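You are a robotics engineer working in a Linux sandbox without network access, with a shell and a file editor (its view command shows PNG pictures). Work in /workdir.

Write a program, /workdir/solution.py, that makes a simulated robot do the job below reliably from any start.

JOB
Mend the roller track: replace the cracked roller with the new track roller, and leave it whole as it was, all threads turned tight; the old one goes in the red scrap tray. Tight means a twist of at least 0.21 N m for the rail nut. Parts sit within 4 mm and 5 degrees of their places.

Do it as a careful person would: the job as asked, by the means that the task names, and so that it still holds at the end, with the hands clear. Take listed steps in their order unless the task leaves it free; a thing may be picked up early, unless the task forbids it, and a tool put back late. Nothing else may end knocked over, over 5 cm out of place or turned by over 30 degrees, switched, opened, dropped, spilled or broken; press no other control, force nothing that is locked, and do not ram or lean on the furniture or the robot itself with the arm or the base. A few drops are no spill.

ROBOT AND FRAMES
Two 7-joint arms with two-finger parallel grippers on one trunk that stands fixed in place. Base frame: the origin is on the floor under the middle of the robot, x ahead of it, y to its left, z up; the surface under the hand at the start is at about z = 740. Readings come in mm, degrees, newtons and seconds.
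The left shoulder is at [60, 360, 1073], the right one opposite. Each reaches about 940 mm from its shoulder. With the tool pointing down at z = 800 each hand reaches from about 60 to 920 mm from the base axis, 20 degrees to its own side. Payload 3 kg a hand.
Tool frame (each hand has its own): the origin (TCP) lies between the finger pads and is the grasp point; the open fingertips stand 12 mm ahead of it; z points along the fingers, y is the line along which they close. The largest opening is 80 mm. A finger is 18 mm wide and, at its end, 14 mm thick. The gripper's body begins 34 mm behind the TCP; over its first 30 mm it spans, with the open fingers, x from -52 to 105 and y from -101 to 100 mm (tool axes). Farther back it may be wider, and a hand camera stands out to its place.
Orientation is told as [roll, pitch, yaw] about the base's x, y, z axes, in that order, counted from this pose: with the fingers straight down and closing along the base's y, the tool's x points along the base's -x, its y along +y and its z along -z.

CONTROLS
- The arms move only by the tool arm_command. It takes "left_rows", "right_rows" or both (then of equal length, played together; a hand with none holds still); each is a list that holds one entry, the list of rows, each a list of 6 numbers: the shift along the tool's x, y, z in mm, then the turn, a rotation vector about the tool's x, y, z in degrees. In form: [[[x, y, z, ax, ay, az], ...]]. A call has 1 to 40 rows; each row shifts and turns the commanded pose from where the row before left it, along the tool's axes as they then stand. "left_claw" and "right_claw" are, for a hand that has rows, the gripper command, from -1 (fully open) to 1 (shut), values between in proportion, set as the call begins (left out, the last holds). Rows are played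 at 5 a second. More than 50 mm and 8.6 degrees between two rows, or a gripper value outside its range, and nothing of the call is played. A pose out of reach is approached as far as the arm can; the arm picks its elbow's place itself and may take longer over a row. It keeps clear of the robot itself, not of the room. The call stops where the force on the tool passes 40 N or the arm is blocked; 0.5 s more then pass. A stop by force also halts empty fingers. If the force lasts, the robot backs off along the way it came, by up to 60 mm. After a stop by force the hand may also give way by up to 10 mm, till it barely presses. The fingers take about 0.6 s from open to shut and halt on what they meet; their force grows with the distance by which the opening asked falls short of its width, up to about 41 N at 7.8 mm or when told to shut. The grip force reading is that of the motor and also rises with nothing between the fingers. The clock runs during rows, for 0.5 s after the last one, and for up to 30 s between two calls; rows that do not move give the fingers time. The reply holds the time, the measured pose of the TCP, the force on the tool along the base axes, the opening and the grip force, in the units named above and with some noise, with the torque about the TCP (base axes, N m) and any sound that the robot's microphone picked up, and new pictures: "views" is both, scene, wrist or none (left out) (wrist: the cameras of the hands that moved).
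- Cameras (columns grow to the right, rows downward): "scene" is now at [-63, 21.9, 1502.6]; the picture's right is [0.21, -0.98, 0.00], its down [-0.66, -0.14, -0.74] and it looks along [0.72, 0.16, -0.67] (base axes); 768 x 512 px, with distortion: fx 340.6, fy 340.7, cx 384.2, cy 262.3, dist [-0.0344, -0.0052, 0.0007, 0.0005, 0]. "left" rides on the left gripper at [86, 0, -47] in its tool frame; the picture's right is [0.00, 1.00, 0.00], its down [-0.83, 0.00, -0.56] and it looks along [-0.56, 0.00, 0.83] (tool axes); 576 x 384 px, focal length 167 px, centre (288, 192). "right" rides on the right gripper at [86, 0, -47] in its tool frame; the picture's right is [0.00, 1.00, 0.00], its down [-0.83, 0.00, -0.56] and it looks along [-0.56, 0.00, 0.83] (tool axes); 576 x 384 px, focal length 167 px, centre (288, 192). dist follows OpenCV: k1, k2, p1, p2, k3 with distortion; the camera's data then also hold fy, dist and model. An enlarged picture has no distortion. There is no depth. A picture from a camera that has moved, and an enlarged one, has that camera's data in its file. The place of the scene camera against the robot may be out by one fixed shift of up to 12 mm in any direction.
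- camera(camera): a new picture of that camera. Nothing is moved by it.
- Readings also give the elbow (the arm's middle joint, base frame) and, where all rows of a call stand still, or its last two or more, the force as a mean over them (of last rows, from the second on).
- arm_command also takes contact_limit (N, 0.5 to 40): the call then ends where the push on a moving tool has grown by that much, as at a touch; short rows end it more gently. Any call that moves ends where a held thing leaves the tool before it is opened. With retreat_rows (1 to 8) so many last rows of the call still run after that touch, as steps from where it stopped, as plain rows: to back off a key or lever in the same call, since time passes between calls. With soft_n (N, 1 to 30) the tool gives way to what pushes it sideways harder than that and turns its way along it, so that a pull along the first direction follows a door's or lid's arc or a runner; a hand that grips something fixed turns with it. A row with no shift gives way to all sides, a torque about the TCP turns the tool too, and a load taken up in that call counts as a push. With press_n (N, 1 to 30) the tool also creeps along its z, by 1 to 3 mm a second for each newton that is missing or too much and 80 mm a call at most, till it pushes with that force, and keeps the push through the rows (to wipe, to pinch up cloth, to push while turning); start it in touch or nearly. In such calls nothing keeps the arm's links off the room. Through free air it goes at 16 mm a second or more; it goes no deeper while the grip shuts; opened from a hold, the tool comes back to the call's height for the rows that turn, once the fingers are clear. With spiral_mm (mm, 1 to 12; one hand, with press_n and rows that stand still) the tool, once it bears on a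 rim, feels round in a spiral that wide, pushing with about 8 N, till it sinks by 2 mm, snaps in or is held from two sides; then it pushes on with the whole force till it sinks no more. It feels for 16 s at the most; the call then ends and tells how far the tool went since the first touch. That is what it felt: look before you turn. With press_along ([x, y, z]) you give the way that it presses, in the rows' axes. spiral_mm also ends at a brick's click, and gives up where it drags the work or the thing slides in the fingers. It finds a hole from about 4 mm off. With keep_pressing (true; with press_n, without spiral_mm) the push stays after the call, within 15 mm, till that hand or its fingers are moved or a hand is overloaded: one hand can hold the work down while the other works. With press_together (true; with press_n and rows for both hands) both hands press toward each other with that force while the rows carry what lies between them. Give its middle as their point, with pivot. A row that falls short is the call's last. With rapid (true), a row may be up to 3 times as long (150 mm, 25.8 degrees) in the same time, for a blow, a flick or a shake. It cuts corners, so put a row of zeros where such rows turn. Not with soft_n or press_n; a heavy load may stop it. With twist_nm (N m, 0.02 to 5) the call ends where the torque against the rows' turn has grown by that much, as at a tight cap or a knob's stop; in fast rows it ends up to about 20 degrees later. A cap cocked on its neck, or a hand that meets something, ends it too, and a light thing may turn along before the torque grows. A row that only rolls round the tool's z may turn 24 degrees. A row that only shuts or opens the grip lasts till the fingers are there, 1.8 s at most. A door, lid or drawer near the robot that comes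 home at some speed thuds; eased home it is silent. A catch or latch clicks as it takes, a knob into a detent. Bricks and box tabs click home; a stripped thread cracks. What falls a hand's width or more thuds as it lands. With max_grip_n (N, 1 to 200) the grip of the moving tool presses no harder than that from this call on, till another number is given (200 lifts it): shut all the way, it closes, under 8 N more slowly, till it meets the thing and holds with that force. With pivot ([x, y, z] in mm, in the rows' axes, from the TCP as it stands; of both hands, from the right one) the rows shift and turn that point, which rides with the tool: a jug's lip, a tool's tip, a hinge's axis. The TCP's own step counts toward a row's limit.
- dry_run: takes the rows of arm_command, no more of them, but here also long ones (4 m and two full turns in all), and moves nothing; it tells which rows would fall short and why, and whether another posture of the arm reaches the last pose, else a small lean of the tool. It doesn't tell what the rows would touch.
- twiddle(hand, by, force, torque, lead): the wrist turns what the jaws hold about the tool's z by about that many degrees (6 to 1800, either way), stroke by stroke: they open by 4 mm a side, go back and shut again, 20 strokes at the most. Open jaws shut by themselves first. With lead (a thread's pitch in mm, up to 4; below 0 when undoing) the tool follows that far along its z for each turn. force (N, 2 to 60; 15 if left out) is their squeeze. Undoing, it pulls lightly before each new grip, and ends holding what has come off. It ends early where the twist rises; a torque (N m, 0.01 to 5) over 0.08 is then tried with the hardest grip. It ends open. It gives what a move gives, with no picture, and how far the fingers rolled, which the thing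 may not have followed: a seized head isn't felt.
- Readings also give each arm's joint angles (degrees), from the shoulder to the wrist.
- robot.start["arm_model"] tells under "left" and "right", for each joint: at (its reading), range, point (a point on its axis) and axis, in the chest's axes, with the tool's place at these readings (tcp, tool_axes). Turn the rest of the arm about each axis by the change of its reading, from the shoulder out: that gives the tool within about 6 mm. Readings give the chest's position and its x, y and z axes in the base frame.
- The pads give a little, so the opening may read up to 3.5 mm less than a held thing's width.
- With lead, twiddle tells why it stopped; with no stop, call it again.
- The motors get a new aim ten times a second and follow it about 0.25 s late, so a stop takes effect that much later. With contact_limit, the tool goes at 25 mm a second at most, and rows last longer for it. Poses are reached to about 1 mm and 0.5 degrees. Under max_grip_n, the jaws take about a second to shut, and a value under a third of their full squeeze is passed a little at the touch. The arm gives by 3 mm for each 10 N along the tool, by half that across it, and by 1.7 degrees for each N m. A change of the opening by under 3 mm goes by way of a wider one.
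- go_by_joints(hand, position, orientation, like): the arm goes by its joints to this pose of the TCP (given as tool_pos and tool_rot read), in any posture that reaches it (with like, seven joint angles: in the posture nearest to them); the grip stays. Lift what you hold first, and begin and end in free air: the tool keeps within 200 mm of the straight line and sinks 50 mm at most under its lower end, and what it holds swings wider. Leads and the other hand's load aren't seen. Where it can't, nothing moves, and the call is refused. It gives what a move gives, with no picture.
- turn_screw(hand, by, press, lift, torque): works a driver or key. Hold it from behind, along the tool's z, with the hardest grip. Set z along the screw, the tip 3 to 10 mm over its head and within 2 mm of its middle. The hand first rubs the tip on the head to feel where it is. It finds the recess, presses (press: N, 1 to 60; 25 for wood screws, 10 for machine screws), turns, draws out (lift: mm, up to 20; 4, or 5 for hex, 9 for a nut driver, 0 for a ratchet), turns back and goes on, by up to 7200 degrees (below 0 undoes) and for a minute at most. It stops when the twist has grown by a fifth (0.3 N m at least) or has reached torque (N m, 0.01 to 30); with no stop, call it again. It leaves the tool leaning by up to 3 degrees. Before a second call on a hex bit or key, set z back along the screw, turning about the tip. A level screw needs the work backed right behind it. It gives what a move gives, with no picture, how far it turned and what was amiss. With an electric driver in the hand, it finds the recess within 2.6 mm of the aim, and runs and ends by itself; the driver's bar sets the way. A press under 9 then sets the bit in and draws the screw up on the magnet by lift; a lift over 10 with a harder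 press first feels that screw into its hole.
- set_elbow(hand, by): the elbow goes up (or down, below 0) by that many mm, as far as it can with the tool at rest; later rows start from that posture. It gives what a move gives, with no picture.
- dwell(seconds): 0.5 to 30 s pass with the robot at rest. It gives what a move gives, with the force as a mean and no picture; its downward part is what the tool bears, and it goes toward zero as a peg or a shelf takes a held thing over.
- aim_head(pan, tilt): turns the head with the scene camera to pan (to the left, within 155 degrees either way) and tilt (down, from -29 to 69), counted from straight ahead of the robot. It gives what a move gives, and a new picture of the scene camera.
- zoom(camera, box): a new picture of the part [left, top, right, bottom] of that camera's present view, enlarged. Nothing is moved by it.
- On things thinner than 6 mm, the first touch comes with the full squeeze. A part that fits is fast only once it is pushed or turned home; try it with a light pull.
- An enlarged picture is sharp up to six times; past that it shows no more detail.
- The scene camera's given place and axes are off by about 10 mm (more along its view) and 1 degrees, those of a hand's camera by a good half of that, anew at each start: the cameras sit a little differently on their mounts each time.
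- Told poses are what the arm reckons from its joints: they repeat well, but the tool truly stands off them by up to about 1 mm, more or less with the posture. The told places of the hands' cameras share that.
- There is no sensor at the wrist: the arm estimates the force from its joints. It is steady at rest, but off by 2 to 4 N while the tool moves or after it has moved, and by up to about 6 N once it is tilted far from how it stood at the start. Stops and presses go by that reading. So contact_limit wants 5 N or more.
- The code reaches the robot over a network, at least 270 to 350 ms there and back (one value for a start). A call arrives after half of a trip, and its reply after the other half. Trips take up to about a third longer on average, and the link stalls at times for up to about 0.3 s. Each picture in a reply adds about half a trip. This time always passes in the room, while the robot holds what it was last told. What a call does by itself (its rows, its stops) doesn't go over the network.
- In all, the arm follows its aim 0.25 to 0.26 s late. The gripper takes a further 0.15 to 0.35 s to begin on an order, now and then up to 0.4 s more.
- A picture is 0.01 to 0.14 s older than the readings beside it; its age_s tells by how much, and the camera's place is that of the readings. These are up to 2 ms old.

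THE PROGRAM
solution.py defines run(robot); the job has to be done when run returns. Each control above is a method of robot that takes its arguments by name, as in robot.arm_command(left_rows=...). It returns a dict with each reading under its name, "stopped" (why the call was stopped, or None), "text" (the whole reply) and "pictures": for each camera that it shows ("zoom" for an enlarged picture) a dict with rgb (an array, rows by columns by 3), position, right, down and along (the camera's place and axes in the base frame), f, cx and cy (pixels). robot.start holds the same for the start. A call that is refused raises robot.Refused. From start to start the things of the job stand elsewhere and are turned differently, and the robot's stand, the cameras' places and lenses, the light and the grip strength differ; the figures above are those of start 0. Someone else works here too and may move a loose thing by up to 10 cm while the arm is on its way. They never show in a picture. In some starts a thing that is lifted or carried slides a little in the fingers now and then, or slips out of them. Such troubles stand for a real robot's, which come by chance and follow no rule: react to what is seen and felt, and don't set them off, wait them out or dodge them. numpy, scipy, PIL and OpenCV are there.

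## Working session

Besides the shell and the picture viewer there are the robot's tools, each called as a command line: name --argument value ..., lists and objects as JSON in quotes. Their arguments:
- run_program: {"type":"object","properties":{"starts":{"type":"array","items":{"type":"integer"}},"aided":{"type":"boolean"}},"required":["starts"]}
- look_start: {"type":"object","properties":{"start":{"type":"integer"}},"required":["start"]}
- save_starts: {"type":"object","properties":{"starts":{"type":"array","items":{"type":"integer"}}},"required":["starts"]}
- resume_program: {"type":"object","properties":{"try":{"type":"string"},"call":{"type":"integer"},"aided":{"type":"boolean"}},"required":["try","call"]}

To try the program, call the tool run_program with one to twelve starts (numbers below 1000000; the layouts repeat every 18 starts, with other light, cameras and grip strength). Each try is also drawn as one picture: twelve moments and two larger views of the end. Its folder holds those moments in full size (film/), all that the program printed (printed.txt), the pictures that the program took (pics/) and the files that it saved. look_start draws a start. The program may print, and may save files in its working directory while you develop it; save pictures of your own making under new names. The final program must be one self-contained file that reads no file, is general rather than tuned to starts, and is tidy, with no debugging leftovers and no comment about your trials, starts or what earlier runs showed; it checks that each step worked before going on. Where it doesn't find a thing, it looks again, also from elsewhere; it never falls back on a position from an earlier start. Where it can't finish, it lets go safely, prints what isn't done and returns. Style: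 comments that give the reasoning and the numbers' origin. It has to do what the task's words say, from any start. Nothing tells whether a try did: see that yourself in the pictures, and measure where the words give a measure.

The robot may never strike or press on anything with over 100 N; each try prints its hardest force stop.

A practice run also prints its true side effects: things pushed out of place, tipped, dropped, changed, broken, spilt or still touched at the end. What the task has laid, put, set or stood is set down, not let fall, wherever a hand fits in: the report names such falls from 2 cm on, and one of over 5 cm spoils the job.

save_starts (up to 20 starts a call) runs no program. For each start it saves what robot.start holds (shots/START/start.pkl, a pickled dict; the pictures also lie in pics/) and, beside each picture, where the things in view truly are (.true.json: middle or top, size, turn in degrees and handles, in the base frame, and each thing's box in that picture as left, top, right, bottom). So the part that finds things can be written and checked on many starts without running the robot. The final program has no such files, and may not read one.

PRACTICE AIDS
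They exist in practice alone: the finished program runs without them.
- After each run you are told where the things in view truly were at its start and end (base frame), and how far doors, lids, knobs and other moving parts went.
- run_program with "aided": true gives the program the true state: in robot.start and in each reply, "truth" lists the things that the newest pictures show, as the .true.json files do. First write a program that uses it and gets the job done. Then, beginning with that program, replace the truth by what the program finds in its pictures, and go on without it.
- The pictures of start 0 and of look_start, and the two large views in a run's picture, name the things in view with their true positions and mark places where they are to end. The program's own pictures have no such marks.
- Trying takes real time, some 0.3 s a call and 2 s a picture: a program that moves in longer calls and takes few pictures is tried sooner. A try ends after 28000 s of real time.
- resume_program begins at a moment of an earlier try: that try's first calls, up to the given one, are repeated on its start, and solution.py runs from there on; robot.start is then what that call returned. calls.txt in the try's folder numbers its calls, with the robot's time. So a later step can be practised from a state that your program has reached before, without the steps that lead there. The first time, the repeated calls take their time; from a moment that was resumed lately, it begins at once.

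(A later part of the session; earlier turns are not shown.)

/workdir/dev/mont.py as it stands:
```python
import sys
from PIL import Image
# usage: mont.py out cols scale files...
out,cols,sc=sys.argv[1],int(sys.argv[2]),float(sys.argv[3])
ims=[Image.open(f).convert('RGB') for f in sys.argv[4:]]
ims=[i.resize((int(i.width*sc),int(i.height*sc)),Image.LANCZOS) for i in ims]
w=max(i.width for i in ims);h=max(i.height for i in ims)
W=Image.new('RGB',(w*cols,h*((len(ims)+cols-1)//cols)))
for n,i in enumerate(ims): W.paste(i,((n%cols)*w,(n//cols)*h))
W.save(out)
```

resume_program --try "039_start63" --call 248 --aided true

```text
start 63: the program ran to its end; ended at 751 s after 1 calls; force stops 0; side effects: rb rail1 is still touched; picture: runs/041_start63/film.png
truly, at the start (base frame, mm): track roller middle [627.0, 250.0, 785.0], turned -90.0 degrees; track roller middle [660.0, 606.0, 771.0], turned -63.0 degrees; track roller middle [777.0, 250.0, 785.0], turned -90.0 degrees; track roller middle [852.0, 250.0, 785.0], turned -90.0 degrees; guide rail middle [740.0, 365.0, 810.0], turned -90.0 degrees; guide rail middle [740.0, 135.0, 810.0], turned -90.0 degrees; rail nut middle [740.0, 365.0, 839.0], turned -90.0 degrees; rail nut middle [740.0, 135.0, 839.0], turned -90.0 degrees; cracked roller middle [702.0, 250.0, 785.0], turned -90.0 degrees; red scrap tray top [740.0, -120.0, 745.0], turned -90.0 degrees
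truly, at the end (base frame, mm): track roller middle [627.0, 250.0, 785.0], turned -90.0 degrees; track roller middle [703.0, 251.0, 785.0], turned -90.0 degrees; track roller middle [777.0, 250.0, 785.0], turned -90.0 degrees; track roller middle [852.0, 250.0, 785.0], turned -90.0 degrees; guide rail middle [739.0, 365.0, 810.0], turned -90.0 degrees; guide rail middle [829.0, 135.0, 866.0], turned -90.0 degrees; rail nut middle [553.0, 578.0, 749.0], turned -52.0 degrees; rail nut middle [526.0, -70.0, 749.0], turned 8.0 degrees; cracked roller middle [742.0, -119.0, 770.0], turned 180.0 degrees; red scrap tray top [740.0, -120.0, 745.0], turned -90.0 degrees; red scrap tray middle [740.0, -120.0, 760.0], turned -90.0 degrees
{'left_tool_pos': [739.8, 134.8, 876.3], 'left_tool_rot': [0.2, -0.2, 0.2], 'left_contact_force': [3.7, -2.0, 5.6], 'left_mean force': [0.07, 0.02, 5.38], 'left_wrist_torque': [-0.14, 0.38, -0.06], 'left_width': 22.0, 'left_finger_force': 34.5, 'left_joint angles': [15.8, 42.2, 3.2, 85.4, -2.9, 52.3, 20.2], 'left_elbow': [322.0, 280.9, 1252.0], "left joints allow a turn about the tool's z of": [250.0, -120.0]} idth: 61.4
right_finger_force: 0.1
right_joint angles: [8.8, -48.3, -41.9, 148.7, -31.5, 73.9, -12.6]
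right_elbow: [-125.2, -444.0, 1329.2]
left joints allow a turn about the tool's z of: [250.0, -120.0]
the left tool went since the first touch: [-1.2, -0.7, 0.0]
chest position: [-0.1, -0.1, 1073.1]
chest axes: [[1.0, 0.0, 0.0001], [0.0, 1.0, 0.0], [-0.0001, 0.0, 1.0]]
head pan, tilt: [10.7, 43.4]
[('guide rail', [739.0, 365.0, 810.0], -90.0, 0), ('guide rail', [829.0, 135.0, 866.0], -90.0, 0), ('rail nut', [553.0, 578.0, 749.0], -52.0, 0), ('rail nut', [526.0, -70.0, 749.0], 8.0, 0)]
```

```bash
cd /workdir && P=runs/039_start63/pics; python3 dev/mont.py dev/v.png 2 1 $P/278_zoom.png $P/285_zoom.png $P/288_zoom.png $P/264_zoom.png; for n in 278 285 288; do cat $P/${n}_zoom.json | tr -d ' \n' | cut -c1-400; echo; done
```

```text
{"position":[586.1,19.7,878.2],"right":[-0.0001,1.0,0.003],"down":[0.8278,-0.0015,0.561],"along":[0.561,0.0026,-0.8278],"f":194.8,"cx":295.6,"cy":224.3,"age_s":0.013}

{"position":[586.0,19.6,945.8],"right":[-0.0025,1.0,0.0046],"down":[0.8294,-0.0005,0.5585],"along":[0.5585,0.0053,-0.8294],"f":166.7,"cx":288.0,"cy":192.0,"age_s":0.024}

{"position":[655.9,135.2,945.6],"right":[-0.0025,1.0,-0.0014],"down":[0.8264,0.0029,0.5631],"along":[0.5631,0.0003,-0.8264],"f":166.7,"cx":288.0,"cy":192.0,"age_s":0.041}
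```

View /workdir/dev/v.png

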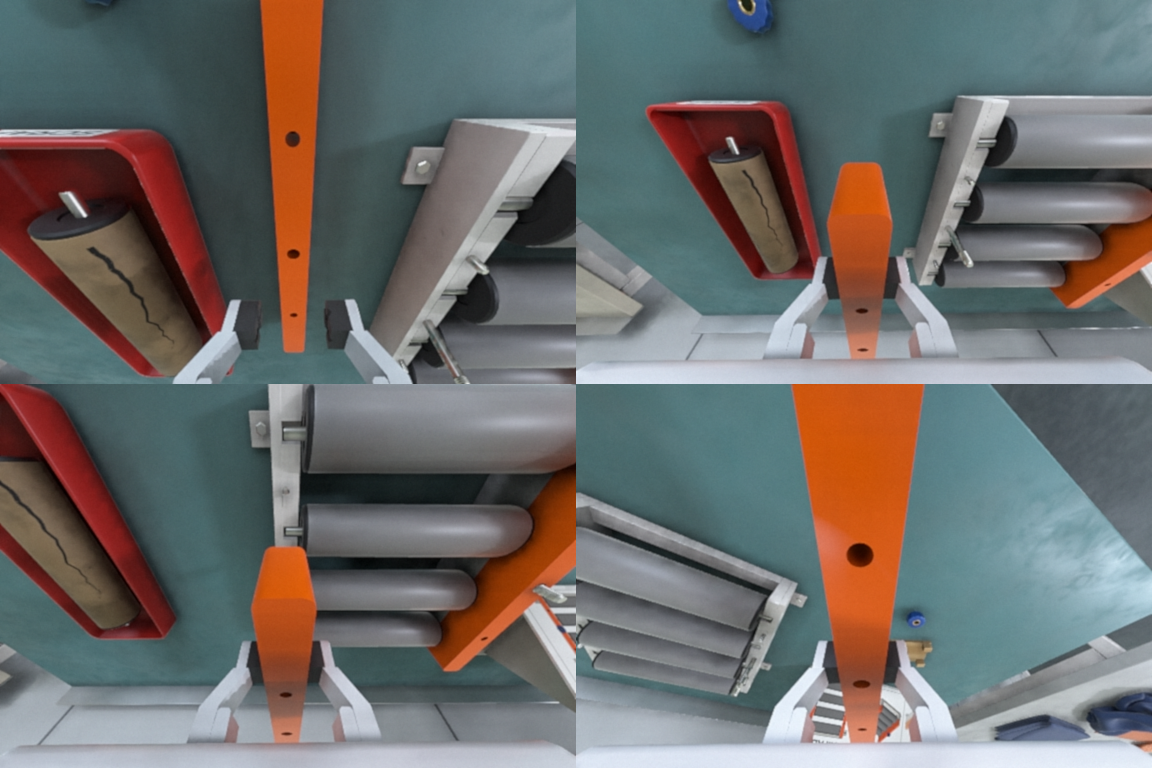

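```bash
cd /workdir && cat src/00_head.py src/10_geometry.py src/20_sizes.py src/50_robot.py
```

```text
"""Mend the roller track: nuts off, rails off, cracked roller to the tray, new roller in, rails
on, nuts on and tight.

The track is bolted down, so it serves as the gauge against which the cameras are corrected.
The left hand does the work on the track. The tray is beyond its reach, so it lays the cracked
roller on the table for the right hand. Every part is looked at just before it is gripped, in
the fingers before it is fitted, and again once it has been let go.
"""

from contextlib import suppress
from itertools import islice

import cv2
import numpy as np
from scipy import ndimage
from scipy.optimize import least_squares
from scipy.spatial.transform import Rotation


# --------------------------------------------------------------------------------------------
# Poses: 4 x 4 matrices in mm; angles in degrees.
# --------------------------------------------------------------------------------------------

UP = np.array([0.0, 0.0, 1.0])


def pose(x=0.0, y=0.0, z=0.0, roll=0.0, pitch=0.0, yaw=0.0):
    T = np.eye(4)
    T[:3, :3] = Rotation.from_euler("xyz", [roll, pitch, yaw], degrees=True).as_matrix()
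    T[:3, 3] = x, y, z
    return T


def inverse(T):
    return np.linalg.inv(T)


def apply(T, points):
    return np.asarray(points, float) @ T[:3, :3].T + T[:3, 3]


def nudged(T, step):
    """T shifted by step[:3] and turned about its own origin by step[3:], both in base axes."""
    moved = T.copy()
    moved[:3, :3] = Rotation.from_rotvec(step[3:], degrees=True).as_matrix() @ T[:3, :3]
    moved[:3, 3] += step[:3]
    return moved


def difference(A, B):
    """The step that nudges A to B."""
    turn = Rotation.from_matrix(B[:3, :3] @ A[:3, :3].T).as_rotvec(degrees=True)
    return np.r_[B[:3, 3] - A[:3, 3], turn]


def raised(T, by):
    return pose(z=by) @ T


def at_height(T, z):
    return raised(T, z - T[2, 3])


def placed(T, at):
    """T shifted to the place of another pose."""
    return pose(*(at[:3, 3] - T[:3, 3])) @ T


def heading(T):
    return np.degrees(np.arctan2(T[1, 0], T[0, 0]))


def levelled(T):
    return pose(*T[:3, 3], yaw=heading(T))


def wrap(angle, period=360.0):
    return (angle + period / 2) % period - period / 2


def angle_between(a, b):
    return np.degrees(np.arctan2(np.linalg.norm(np.cross(a, b)), np.dot(a, b)))


def ramp(value, zero, one):
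    return np.clip((value - zero) / (one - zero), 0.0, 1.0)


def grid(*axes):
    return np.stack(np.meshgrid(*axes, indexing="ij"), -1).reshape(-1, len(axes))


def box_corners(low, high):
    return grid(*zip(low, high))


def box_points(low, high, step=6.0):
    """Points on the surface of a box."""
    low, high = np.asarray(low, float), np.asarray(high, float)
    points = grid(*[np.linspace(a, b, int(np.ceil((b - a) / step)) + 1) for a, b in zip(low, high)])
    return points[((points == low) | (points == high)).any(1)]


# --------------------------------------------------------------------------------------------
# Sizes of the parts (mm), as measured on them. A part's frame lies at its middle with z up and
# x along its length; the track's frame lies on the table under its middle, x along the rails.
# --------------------------------------------------------------------------------------------

TABLE_Z = 740.0
NUT_RADIUS, NUT_HEIGHT, NUT_COLLAR = 15.0, 18.0, 6.0
RAIL_LENGTH, RAIL_WIDTH, RAIL_HEIGHT = 296.0, 22.0, 40.0
ROLLER_RADIUS, TUBE_LENGTH, AXLE_LENGTH = 25.0, 194.0, 233.0
TRAY_LENGTH, TRAY_WIDTH, TRAY_HEIGHT, TRAY_FLOOR = 290.0, 120.0, 40.0, 5.0
REST_HEIGHT = 18.0
FRAME_HEIGHT = 50.0
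ROLLER_X, ROLLER_Z = (-112.5, -37.5, 37.5, 112.5), 45.0
DOWEL_X, DOWEL_TOP = 75.0, 62.0
STUD_Y, SHANK_TOP, STUD_TOP = 115.0, 90.0, 106.0
THREAD_PITCH, THREAD_LENGTH = 1.25, 7.8         # M8; the nut's way from the stud's tip to the rail
TIGHT = 0.21                                    # N m, as the job asks

# The track's frame: the x and y of each kind of piece, and its length, width and height.
FRAME_PIECES = (([0], (-STUD_Y, STUD_Y), 300, 22, FRAME_HEIGHT),                # side bars
                ((-140, 140), [0], 20, 208, 16),                                # cross bars
                ((-120, 120), (-138, 138), 30, 24, 8),                          # feet
                ((-DOWEL_X, DOWEL_X), (-STUD_Y, STUD_Y), 6, 6, DOWEL_TOP),      # dowels
                ([0], (-STUD_Y, STUD_Y), 8, 8, STUD_TOP))                       # studs
FRAME = np.array([((x - length / 2, y - width / 2, 0), (x + length / 2, y + width / 2, height))
                  for xs, ys, length, width, height in FRAME_PIECES for x, y in grid(xs, ys)])


# --------------------------------------------------------------------------------------------
# The robot. A hand's frame lies at its TCP with z away from the fingertips and its camera
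# toward -x, so that its pose reads just as tool_pos and tool_rot do.
# --------------------------------------------------------------------------------------------

class Setback(Exception):
    """A step went wrong in a way that a new attempt may mend."""


class Failure(Exception):
    """The job can't be finished."""


TOOL = np.diag([-1.0, 1.0, -1.0, 1.0])      # the tool's frame in the hand's
STILL = [0.0] * 6
# From the arm's model:
SHOULDER = np.array([60.0, 360.0, 1073.0])
UPPER_ARM, FOREARM = 326.6, 392.8
FOREARM_CRANK = 12.1                        # between its axis and the line from elbow to wrist
WRIST_ASIDE, WRIST_ABOVE = 88.0, 207.0      # from the TCP, in the hand's frame
WRIST_LOW, WRIST_HIGH = -209.0, 119.0       # range of the last joint
WRIST_MIDDLE = (WRIST_LOW + WRIST_HIGH) / 2
NEAREST, REACH = 330.0, 800.0               # from under the shoulder, with the fingers down near the table
PITCH_LOW, PITCH_HIGH = -20.0, 50.0         # near the table, till the camera or the wrist would touch it
HANDS_APART = 76.0  # where both hold one rail; a gripper's body is 52 thick
TOUCH = 7.0         # N; a moving arm's force reading is off by up to 4
TWIST_NOISE = 0.09  # N m; by so much the highest three of ten torque readings lie above their mean
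HARDEST = 200.0     # the grip limit that lifts all limits
PLAY = 12.0         # by which open fingers are wider than a part; no more fits between the track's rollers


def gripper_boxes(opening):
    """The hand as boxes (low corner, high corner): body, camera, wrist and the slanting fingers."""
    boxes = [((-26, -101, 34), (26, 101, 100)), ((-105, -25, 34), (-26, 25, 80)),
             ((-52, -52, 44), (52, 52, 150)), ((-90, -90, 150), (90, 90, 260))]
    for bottom, top, thickness in ((-12, 0, 15), (0, 12, 22), (12, 34, 45)):
        inner, outer = opening / 2, opening / 2 + thickness
        boxes += [((-9, inner, bottom), (9, outer, top)), ((-9, -outer, bottom), (9, -inner, top))]
    return np.array(boxes, float)


def gripper_points(opening):
    return np.concatenate([box_points(low, high, 7 if low[2] < 70 else 20)
                           for low, high in gripper_boxes(opening)])


class Camera:
    """A camera, with what has been learnt about its true place and its colour cast."""

    def __init__(self, rig, name, carrier=lambda: np.eye(4)):
        self.rig, self.name, self.carrier = rig, name, carrier
        self.mount, self.gains = np.eye(4), np.ones(3)
        self.take_place(rig.readings)

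    def take_place(self, reply):
        self.whole = View(reply["pictures"][self.name], np.eye(4))
        self.seat = inverse(self.carrier()) @ self.whole.told

    def look(self, points=None, screens=()):
        """A new view, enlarged round the points. Zooming also takes the distortion out."""
        size = self.whole.size
        middle, scale = size / 2, 1.0
        if points is not None:
            self.whole.remount(inverse(self.whole.told) @ self.carrier() @ self.seat @ self.mount)
            pixels = np.clip(self.whole.project(points), 0, size)
            scale = max(*np.ptp(pixels, axis=0) / size, 1 / 5)
            middle = np.clip((pixels.min(0) + pixels.max(0)) / 2, scale * size / 2, size - scale * size / 2)
        box = np.rint(np.r_[middle - scale * size / 2, middle + scale * size / 2]).astype(int).tolist()
        picture = self.rig.call("zoom", camera=self.name, box=box)["pictures"]["zoom"]
        grippers = [(arm.pose(), gripper_boxes(arm.width())) for arm in self.rig.arms]
        return View(picture, self.mount, self.gains, [*grippers, *screens])


class Arm:
    def __init__(self, rig, name):
        self.rig, self.name = rig, name
        self.side = 1 if name == "left" else -1
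        self.shoulder = SHOULDER[:2] * (1, self.side)
        self.aside = pose(330, 590 * self.side, 1080)       # out of the scene camera's view of the table
        self.aim = self.pose()                              # the commanded pose, from which rows count
        self.load, self.held = None, None                   # the part in the fingers and its pose in them
        self.span = None                                    # the opening at which it was gripped
        self.camera = Camera(rig, name, self.pose)

    def read(self, reading):
        return self.rig.readings[f"{self.name}_{reading}"]

    def pose(self):
        return pose(*self.read("tool_pos"), *self.read("tool_rot"))

    def width(self):
        return self.read("width")

    def stretch(self, T):
        return np.linalg.norm(T[:2, 3] - self.shoulder)

    def within_reach(self, T):
        """T, drawn toward or away from the shoulder to where the arm moves with ease."""
        stretch = self.stretch(T)
        return pose(*(T[:2, 3] - self.shoulder) * (np.clip(stretch, NEAREST, REACH - 60) / stretch - 1)) @ T

    def bearing(self, T):
        return np.degrees(np.arctan2(*(T[:2, 3] - self.shoulder)[::-1]))

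    def winding(self, T):
        """The last joint's angle at this pose, to about 13 degrees (the elbow's place has a say)."""
        return WRIST_MIDDLE + wrap(self.side * (heading(T) - self.bearing(T)) - WRIST_MIDDLE)

    def wound(self, T, winding):
        """The pose at T's place, fingers down, with the last joint at about this angle."""
        return pose(*T[:3, 3], yaw=self.bearing(T) + self.side * winding)

    def strain(self, T):
        return abs(self.winding(T) - WRIST_MIDDLE)

    def can_turn_to(self, T):
        return self.strain(T) < WRIST_HIGH - WRIST_MIDDLE - 20

    def shortfall(self, T):
        """How far a pose is beyond the arm: the mm that it lacks in length (with 8 in reserve), or
        the degrees by which the hand is too nearly in line with the forearm, where the wrist flips."""
        x, y, z = apply(inverse(T), [*self.shoulder, SHOULDER[2]])
        out, up = np.hypot(x, y) - WRIST_ASIDE, z - WRIST_ABOVE
        span = np.hypot(out, up)
        at_wrist = np.arccos(min((span ** 2 + FOREARM ** 2 - UPPER_ARM ** 2) / (2 * span * FOREARM), 1))
        bend = 90 - FOREARM_CRANK - np.degrees(np.arctan2(up, out) + at_wrist)
        return max(span + 8 - FOREARM - UPPER_ARM, 4 - bend, 0)

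    def way(self, start, goal, step):
        """Poses from start to goal, a row apart, turning the way round that the wrist allows."""
        a, b = [np.r_[T[:3, 3], Rotation.from_matrix(T[:3, :3]).as_euler("xyz", degrees=True)[:2],
                      self.bearing(T) + self.side * self.winding(T)] for T in (start, goal)]
        count = max(np.linalg.norm((b - a)[:3]) / step, abs(b - a)[3:].sum() / 8, 1)
        return [pose(*at) for at in np.linspace(a, b, int(np.ceil(count - 1e-6)) + 1)]

    def command(self, control, **arguments):
        """Call a control that moves this arm, and see that the load is still there."""
        reply = self.rig.call(control, **arguments)
        self.aim = self.pose()
        if self.load:
            part, before = self.load, self.load.pose
            part.pose = self.aim @ self.held
            if self.width() < self.span - 7:
                # The hand runs on by up to 60 mm till the loss stops it.
                back = difference(part.pose, before)[:3]
                part.pose = pose(*back * 60 / max(np.linalg.norm(back), 60)) @ part.pose
                self.load, part.lost = None, True
                raise Setback(f"the {part.name} has left the fingers")
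        return reply

    def play(self, rows, opening=None, **options):
        """Play rows; returns why they were stopped, or None."""
        if opening is not None:
            options[f"{self.name}_claw"] = float(np.clip(1 - opening / 40, -1, 1))
        for first in range(0, len(rows), 40):
            batch, meant = np.array(rows[first:first + 40], float), self.aim @ TOOL
            for row in batch:
                meant = meant @ nudged(np.eye(4), row)
            reply = self.command("arm_command", **{f"{self.name}_rows": [batch.tolist()]}, **options)
            if reply["stopped"]:
                return reply["stopped"]
            # After plain rows the robot keeps its commanded pose, which the tool misses a little.
            miss = difference(meant @ TOOL, self.aim)
            if "press_n" not in options and abs(miss).max() < 3:
                self.aim = nudged(meant @ TOOL, 0.25 * miss)
        return None

    def move(self, *goals, step=40.0, **options):
        """Go straight from goal to goal; returns why the move was stopped, or None."""
        for _ in range(3):
            path = [self.aim]
            for goal in goals:
                path += self.way(path[-1], goal, step)[1:]
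            rows = [difference(np.eye(4), TOOL @ inverse(a) @ b @ TOOL) for a, b in zip(path, path[1:])]
            stopped = self.play(rows, **options)
            if stopped or abs(difference(self.pose(), goals[-1])).max() < 3:
                return stopped
            nearest = np.argmin([np.linalg.norm(difference(self.pose(), goal)) for goal in goals])
            goals = goals[nearest:]
        raise Setback(f"the {self.name} arm falls short of its goal")

    def lower(self, goal):
        """Feel the way down to 4 mm past goal; returns how far above goal the hand ends.

        A stop takes 0.25 s and the arm gives 3 mm for 10 N, so 15 mm/s adds about 12 N to a touch.
        Where the touch is due, the hand goes at a third of that."""
        heights = [z for z in range(3, -4, -1) if goal[2, 3] + z < self.aim[2, 3]] + [-4]
        self.move(*[raised(goal, z) for z in heights], step=3, contact_limit=TOUCH)
        return self.pose()[2, 3] - goal[2, 3]

    def stroke(self, sense, opening, pitch=0.0, lowest=0.0, **options):
        """Set the fingers, then roll the wrist clockwise (sense 1) or back to near the end of its
        range. The hand follows a thread of this pitch, but not below the height given as lowest.
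        Returns the degrees asked for and the stop, if any."""
        end = WRIST_LOW + 20 if sense * self.side > 0 else WRIST_HIGH - 20
        by = self.side * (self.read("joint angles")[6] - end)
        sink = min(pitch * by / 360, self.aim[2, 3] - lowest)
        count = int(abs(by) / 24) + 1
        rows = [STILL] * 3 + [[0, 0, sink / count, 0, 0, by / count]] * count
        return abs(by), self.play(rows, opening, **options)

    def twists(self, count):
        """Roll clockwise in steps of 6 degrees; returns the torque against each."""
        torques = []
        for _ in range(count):
            self.play([[0, 0, 0, 0, 0, 6]])
            torques.append(self.read("wrist_torque")[2])
        return np.array(torques)

    def grip(self, part, width):
        """Close the fingers on a part that is so wide between them."""
        self.play([STILL] * 4, opening=0, max_grip_n=HARDEST)
        self.span = self.width()
        if abs(self.span - width) > 4:      # the pads give by up to 3.5 mm
            self.play([STILL], width + PLAY)
            raise Setback(f"the fingers missed the {part.name}")
        self.note_hold(part, part.pose)

    def note_hold(self, part, T):
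        """Take the part as held at about T. The pads square it up, and a bar's two ends are alike."""
        local = inverse(self.pose()) @ T
        if part.shape is NUT:
            pitch = np.arctan2(local[0, 2], local[2, 2])
        else:
            pitch = np.arctan(-local[2, 0] / local[0, 0])
        roll = 90 if self.span > 2 * part.half[1] + 9 else 0        # a rail on its side
        self.load, self.held = part, pose(local[0, 3], 0, local[2, 3], roll, np.degrees(pitch))
        part.pose = self.pose() @ self.held

    def holds_squarely(self):
        """Whether the load is held well enough to be fitted: upright, and not by its far end."""
        return angle_between(self.held[:3, 2], UP) < 10 and abs(self.held[0, 3]) < 0.6 * self.load.half[0]

    def let_go(self):
        """Open the fingers just clear of the load."""
        self.load = None
        self.play([STILL], self.span + PLAY)


class Rig:
    """The robot with its newest readings."""

    def __init__(self, robot):
        self.robot, self.readings = robot, dict(robot.start)
        self.scene = Camera(self, "scene")
        self.left, self.right = self.arms = Arm(self, "left"), Arm(self, "right")

    def call(self, control, **arguments):
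        try:
            reply = getattr(self.robot, control)(**arguments)
        except self.robot.Refused as refusal:
            raise Setback(f"{control} was refused: {refusal}") from refusal
        self.readings.update(reply)
        return reply
```

```bash
cd /workdir && cat src/60_bench.py
```

```text
# --------------------------------------------------------------------------------------------
# The bench: what is where, and where there is room for a hand or a part.
# --------------------------------------------------------------------------------------------

class Part:
    """A loose thing, with its pose as last seen, its home on the track and its spot on the table."""

    # The size of its box, and how far above its middle the TCP holds it. The fingertips stand
    # 12 mm ahead of the TCP and have to clear what the part lies on, and the gripper's body has
    # to clear the stud that sticks out of a rail.
    KINDS = {NUT: ((2 * NUT_RADIUS, 2 * NUT_RADIUS, NUT_HEIGHT), 7.0),
             RAIL: ((RAIL_LENGTH, RAIL_WIDTH, RAIL_HEIGHT), 11.0),
             ROLLER: ((AXLE_LENGTH, 2 * ROLLER_RADIUS, 2 * ROLLER_RADIUS), 1.0),
             CRACKED_ROLLER: ((AXLE_LENGTH, 2 * ROLLER_RADIUS, 2 * ROLLER_RADIUS), 1.0),
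             TRAY: ((TRAY_LENGTH, TRAY_WIDTH, TRAY_HEIGHT), None)}

    def __init__(self, name, shape):
        self.name, self.shape = name, shape
        self.pose = self.home = self.spot = None
        self.lost = False       # whether it has left the fingers since it was last seen
        size, self.grip_height = self.KINDS[shape]
        self.half = np.array(size) / 2
        self.is_roller = shape in (ROLLER, CRACKED_ROLLER)
        # The share of its outline that a picture has to show. Other grey bars look much like a roller.
        self.proof = 0.7 if shape is ROLLER else 0.6
        x, y, z = self.half
        self.boxes = np.array([(-self.half, self.half)])
        if self.is_roller:      # the tube with its caps, rounded in three steps, and the axle
            halves = np.array([(100, y, 13), (100, 21.5, 20), (100, 15, z), (x, 4, 4)])
            self.boxes = np.stack([-halves, halves], 1)
        elif shape is TRAY:     # four walls
            self.boxes = np.array([((-x, -y, -z), (x, 4 - y, z)), ((-x, y - 4, -z), (x, y, z)),
                                   ((-x, -y, -z), (4 - x, y, z)), ((x - 4, -y, -z), (x, y, z))])
        self.points = np.concatenate([box_points(*box, 8) for box in self.boxes])

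    def corners(self, T, margin=0.0):
        return apply(T, (self.half + margin) * grid((-1, 1), (-1, 1), (-1, 1)))

    def tilt(self):
        return angle_between(self.pose[:3, 2], UP)

    def is_fallen_rail(self):
        return self.shape is RAIL and self.tilt() > 45

    def width(self):
        return RAIL_HEIGHT if self.is_fallen_rail() else 2 * self.half[1]

    def opening(self):
        return self.width() + PLAY

    def lying(self, T):
        """T, raised or lowered till the part touches the table."""
        return raised(T, TABLE_Z - self.corners(T)[:, 2].min())

    def lies(self):
        """The ways in which it can lie on the table, as poses but for place and heading."""
        rolls = {NUT: (0, 90, -90, 180), RAIL: (0, 90)}.get(self.shape, [0])
        return [self.lying(pose(roll=roll)) for roll in rolls]

    def attitudes(self, T):
        """Poses at T's place that look alike from afar, and the leeway that spans their gaps."""
        if self.shape is NUT:
            turns = [(0, 0), (180, 0), *grid((45, 90, 135), range(0, 360, 45))]
            return [pose(*T[:3, 3], roll=roll, yaw=yaw) for roll, yaw in turns], leeway(4, 4, 4, 12, 12, 12)
        upright = pose(*T[:3, 3], pitch=angle_between(T[:3, 0], UP) - 90, yaw=heading(T))
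        if self.shape is RAIL:
            return [upright, upright @ pose(roll=90)], leeway(10, 5, 6, 10, 3, 2, axes=upright)
        return [upright], leeway(10, 5, 6, 0, 3, 2, axes=upright)

    def leeway(self, T):
        """How far off a guess may be. Heights and tilts are all but fixed by what things lie on."""
        if self.shape is NUT:
            return np.c_[leeway(4, 4, 2), leeway(yaw=12, axes=T)]
        if self.shape is TRAY:
            return leeway(10, 5, yaw=2, axes=levelled(T))
        return leeway(6, 4, 2, 0, 0.7, 2, axes=levelled(T))

    def hold_leeway(self, hand):
        """The same in the fingers, where it can only slide and turn between the pads."""
        slide, spin = (3, 12) if self.shape is NUT else (10, 0)
        return np.c_[leeway(x=slide, z=4, pitch=3, axes=hand), leeway(y=0.5, roll=0.3, yaw=0.3, axes=hand),
                     leeway(yaw=spin, axes=self.pose)]

    def seen_at(self, T):
        """Take a measured pose, without its noise in height and tilt if it is all but flat on the table."""
        flats = [pose(*T[:2, 3], yaw=heading(T)) @ lie for lie in self.lies()]
        self.pose = next((flat for flat in flats if abs(difference(flat, T)).max() < 3), T)
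        self.lost = False

    def is_home(self, proud=2.5):
        """Whether it was last seen at its home, or up to so many mm straight above it.

        One end of a roller that misses its pocket lifts its middle by 4.5 mm."""
        offset = self.pose[:3, 3] - self.home[:3, 3]
        askew = abs(wrap(angle_between(self.pose[:3, 0], self.home[:3, 0]), 180))
        return (np.linalg.norm(offset[:2]) < 4 and abs(offset[2]) < proud
                and (self.shape is NUT or askew < 3) and (self.is_roller or self.tilt() < 12))

    def grips(self):
        """The poses in which a hand could hold it as it lies, each with its cost. Costs are scaled
        so that 1 is as bad as gripping a bar 1 mm off its middle."""
        return list(self.nut_grips() if self.shape is NUT else self.bar_grips())

    def nut_grips(self):
        """A fallen nut is best taken across its axis, with the camera lowered on the side of its
        top, since the hand can pitch much farther the other way to stand it up."""
        T, tilt = self.pose, self.tilt()
        lobes = at_height(T @ pose(z=NUT_COLLAR / 2), T[2, 3])[:3, 3]
        behind = np.degrees(np.arctan2(-T[1, 2], -T[0, 2]))
        for yaw, pitch, lift in grid((behind, *range(0, 360, 15)), (PITCH_LOW, 0, 25, 45), (0, 1, 3, 5)):
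            cost = 5 * lift + (pitch if tilt > 20 else 3 * abs(pitch))
            if 20 < tilt < 160:
                cost += 4 * abs(wrap(yaw - behind, 180)) + abs(wrap(yaw - behind)) / 3
            yield cost, pose(*lobes, 0, pitch, yaw) @ pose(z=self.grip_height + lift)

    def bar_grips(self):
        """A round roller can be gripped with the hand leaning away from what is beside it, and a
        flat-sided rail by its upper edge. A rail had best go back the same way round."""
        T, middle, height = self.pose, 0, self.grip_height
        if self.is_fallen_rail():       # half of it is left to the other hand, which will stand it up
            T = max((T @ pose(yaw=turn) @ pose(roll=-90) for turn in (0, 180)), key=lambda F: F[2, 2])
            middle, height = -HANDS_APART / 2, 3
        shifts = self.half[0] * np.linspace(-0.72, 0.72, 19)
        leans, lifts = (range(-21, 22, 7), (0, 5)) if self.is_roller else ([0], (0, 4, 8, 11))
        for turn, shift, lean, lift in grid((0, 180), shifts, leans, lifts):
            yield (abs(shift - middle) + abs(lean) + 5 * lift + turn / 5 * (self.shape is RAIL),
                   T @ pose(yaw=turn) @ pose(shift, roll=lean) @ pose(z=height + lift + abs(lean) / 7))


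def fill_hull(image, pixels):
    cv2.fillConvexPoly(image, cv2.convexHull(np.int32(np.rint(pixels))), 1)


class Bench:
    """Maps of the table, as arrays of square cells over all that the arms can reach."""

    CELL = 3.0
    XS, YS = np.arange(120, 1130, CELL), np.arange(-700, 1000, CELL)

    def __init__(self):
        self.places = grid(self.XS, self.YS, [TABLE_Z]).reshape(len(self.XS), len(self.YS), 3)
        self.ground = np.full(self.places.shape[:2], TABLE_Z)       # the top of all but the loose parts
        self.table = np.ones(self.ground.shape, np.uint8)           # 1 within the table's outline
        self.track, self.parts = None, []
        self.barred = []                                            # poses that a hand couldn't get to

    def cells(self, points):
        index = np.rint((np.asarray(points)[..., :2] - self.places[0, 0, :2]) / self.CELL).astype(int)
        return tuple(np.moveaxis(np.clip(index, 0, np.array(self.ground.shape) - 1), -1, 0))

    def stamp(self, relief, corners):
        """Raise the relief, under the hull of some points, to the highest of them."""
        covered = np.zeros(relief.shape, np.uint8)
        fill_hull(covered, np.c_[self.cells(corners)[::-1]])
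        np.maximum(relief, covered * corners[:, 2].max(), out=relief)

    def chart(self, view):
        """Enter the track's frame, and whatever else the scene view shows that isn't bare table."""
        smooth = cv2.GaussianBlur(view.rgb, (0, 0), 1.2)
        _, saturation, value = hue_saturation_value(smooth)
        bare = table_top(smooth) > 0.5
        # The floor has the table's hue, but two thirds of its saturation and a third of its brightness.
        top = bare & (saturation > 0.78 * np.percentile(saturation[bare], 70))
        top &= value > 0.45 * np.median(value[top])
        patches = ndimage.label(ndimage.binary_opening(top, iterations=3))[0]
        outline = np.zeros(bare.shape, np.uint8)
        fill_hull(outline, np.argwhere(patches == np.bincount(patches[patches > 0]).argmax())[:, ::-1])
        self.table = view.sample(view.project(self.places), outline)
        bare = outline * bare
        # What the known things hide counts as bare.
        for low, high in FRAME:
            fill_hull(bare, view.project(apply(self.track, box_corners(low - 4, high + 4))))
        for part in self.parts:
            fill_hull(bare, view.project(part.corners(part.pose, 4)))
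        other = np.float32(ndimage.binary_opening(bare == 0, iterations=2))
        # A thing is tall, like the leaflet's board, if it hides the table right up to 180 mm above
        # its foot. The rest is taken as low, which also keeps parts off the table's edges.
        hidden = [view.sample(view.project(self.places + z * UP), other) > 0.5 for z in range(0, 181, 10)]
        self.ground = TABLE_Z + np.where(np.all(hidden, 0), 280, hidden[0] * REST_HEIGHT)
        for box in FRAME:
            self.stamp(self.ground, apply(self.track, box_corners(*box)))

    def screens(self, part):
        """All that is known to stand on the table but one part, as screens for a view."""
        others = [(other.pose, other.boxes) for other in self.parts if other is not part]
        return [(self.track, FRAME), *others]

    def relief(self, without, margin):
        """The top of everything but one part, each thing widened by margin."""
        relief = self.ground.copy()
        for part in self.parts:
            if part is not without:
                for box in part.boxes:
                    self.stamp(relief, apply(part.pose, box_corners(*box)))
        cells = 2 * round(margin / self.CELL) + 1
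        return cv2.dilate(relief, cv2.getStructuringElement(cv2.MORPH_ELLIPSE, (cells, cells)))

    def headroom(self, relief, T, points):
        """How far points that ride with T could sink before one of them meets the relief."""
        points = apply(T, points)
        return (points[:, 2] - relief[self.cells(points)]).min()

    def free_spot(self, part, arms, held=None):
        """A pose near its home at which the first of the arms can lay the part on bare table.

        Room is wanted all round, in case it falls over, rolls or is moved there."""
        held = pose(z=-part.grip_height) if held is None else held
        slant = np.degrees(np.arctan2(-held[2, 0], held[0, 0]))
        # The hand pitches to undo the load's slant as far as it can; an upturned nut goes the long way.
        pitch = np.clip(20 - wrap(slant + 20), PITCH_LOW, PITCH_HIGH)
        lie = part.lying(pose(pitch=pitch) @ placed(held, np.eye(4)))
        relief = self.relief(part, 0)
        for other in self.parts:
            for T in (other.pose, other.spot):
                if other is not part and T is not None:
                    self.stamp(relief, other.corners(T))
        # The distances to anything, to what is too tall for the gripper's body, and to the table's edge.
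        room, elbow_room, inland = [ndimage.distance_transform_edt(free) * self.CELL
                                    for free in (relief <= TABLE_Z, relief <= TABLE_Z + 55, self.table)]
        centres = self.places[::3, ::3].reshape(-1, 3)
        stretch = np.array([np.linalg.norm(centres[:, :2] - arm.shoulder, axis=1) for arm in arms])
        ease = np.minimum(stretch.min(0) - NEAREST, REACH - 30 - stretch.max(0))
        costs = (np.linalg.norm(centres - part.home[:3, 3], axis=1) + 2 * np.maximum(70 - ease, 0)
                 + 2 * np.maximum(130 - inland[self.cells(centres)], 0)
                 + 2 * np.maximum((90 if part.shape is NUT else 130) - elbow_room[self.cells(centres)], 0))
        centres, costs = centres[ease > 0], costs[ease > 0]
        plan = np.r_[box_points(-part.half * (1, 1, 0), part.half * (1, 1, 0), 15),
                     grid([0], np.array([-1, 1]) * (part.opening() / 2 + 12), [0])]
        options = []
        for yaw in range(0, 360, 30):
            gap = room[self.cells(centres[:, None] + apply(pose(yaw=yaw), plan))].min(1)
            turn = abs(wrap(yaw - heading(part.home))) * (0.1 if part.shape is NUT else 0.5)
            cost = costs + turn + 5 * np.maximum(50 - gap, 0)
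            options += [(c, *centre[:2], yaw) for c, centre in zip(cost[gap > 15], centres[gap > 15])]
        relief, points = ndimage.maximum_filter(relief, 7), gripper_points(part.opening())
        for _, x, y, yaw in sorted(options):
            spot = pose(x, y, yaw=yaw) @ lie
            hand = spot @ inverse(held)
            if arms[0].can_turn_to(hand) and not arms[0].shortfall(hand):
                if self.headroom(relief, hand, points) >= min(2, apply(hand, points)[:, 2].min() - TABLE_Z):
                    return spot
        raise Failure(f"there is no room on the table for the {part.name}")

    def choose(self, options, part, arm, opening):
        """The best of some (cost, pose of the hand at a part), and the mm of room that it lacks.

        The maps are good to about 4 mm, so coming that near to something counts for a little."""
        plain, wide, points = self.relief(part, 0), self.relief(part, 4), gripper_points(opening)

        def lack(T):
            return (max(1.5 - self.headroom(plain, T, points), 0)
                    + np.clip(1.5 - self.headroom(wide, T, points), 0, 3)
                    + 5 * sum(abs(difference(T, barred)).max() < 15 for barred in self.barred))

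        def drawback(option):
            cost, T = option
            return cost + arm.strain(T) / 20 + 20 * arm.shortfall(T) + 100 * lack(T)

        _, best = min((option for option in options if arm.can_turn_to(option[1])), key=drawback)
        return best, lack(best)

    def grasp(self, part, arm):
        """The best pose of the hand round a part, and the room that it lacks."""
        if part.is_home() and part.shape is not NUT:
            return raised(placed(part.home, part.pose), part.grip_height), 0.0
        return self.choose(part.grips(), part, arm, part.opening())

    def way_out(self, part, arm):
        """The shift that gives a hemmed-in part the most room, and a pose in which shut fingers
        get as far down behind it as they can, or else bear on its top."""
        others, everything, grips = self.relief(part, 0), self.relief(None, 0), part.grips()

        def drawback(shift):
            _, lack = self.choose([(cost, pose(*shift) @ T) for cost, T in grips], part, arm, part.opening())
            climb = -self.headroom(others, pose(*shift) @ part.pose, part.points)
            return lack + max(climb, 0) + np.linalg.norm(shift) / 20

        shift = min(np.r_[circle(20, 12), circle(40, 12)] @ self.track[:2, :2].T, key=drawback)
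        points, touches = gripper_points(0), []
        for back in np.arange(-8, part.width() / 2 + 18, 4):
            for cost, T in grips:
                T = pose(*-back * shift / np.linalg.norm(shift)) @ T
                T = raised(T, -self.headroom(everything, T, points) - 3)
                touches.append((cost + abs(back) + 100 * T[2, 3], T))
        return shift, self.choose(touches, part, arm, 0)[0]
```

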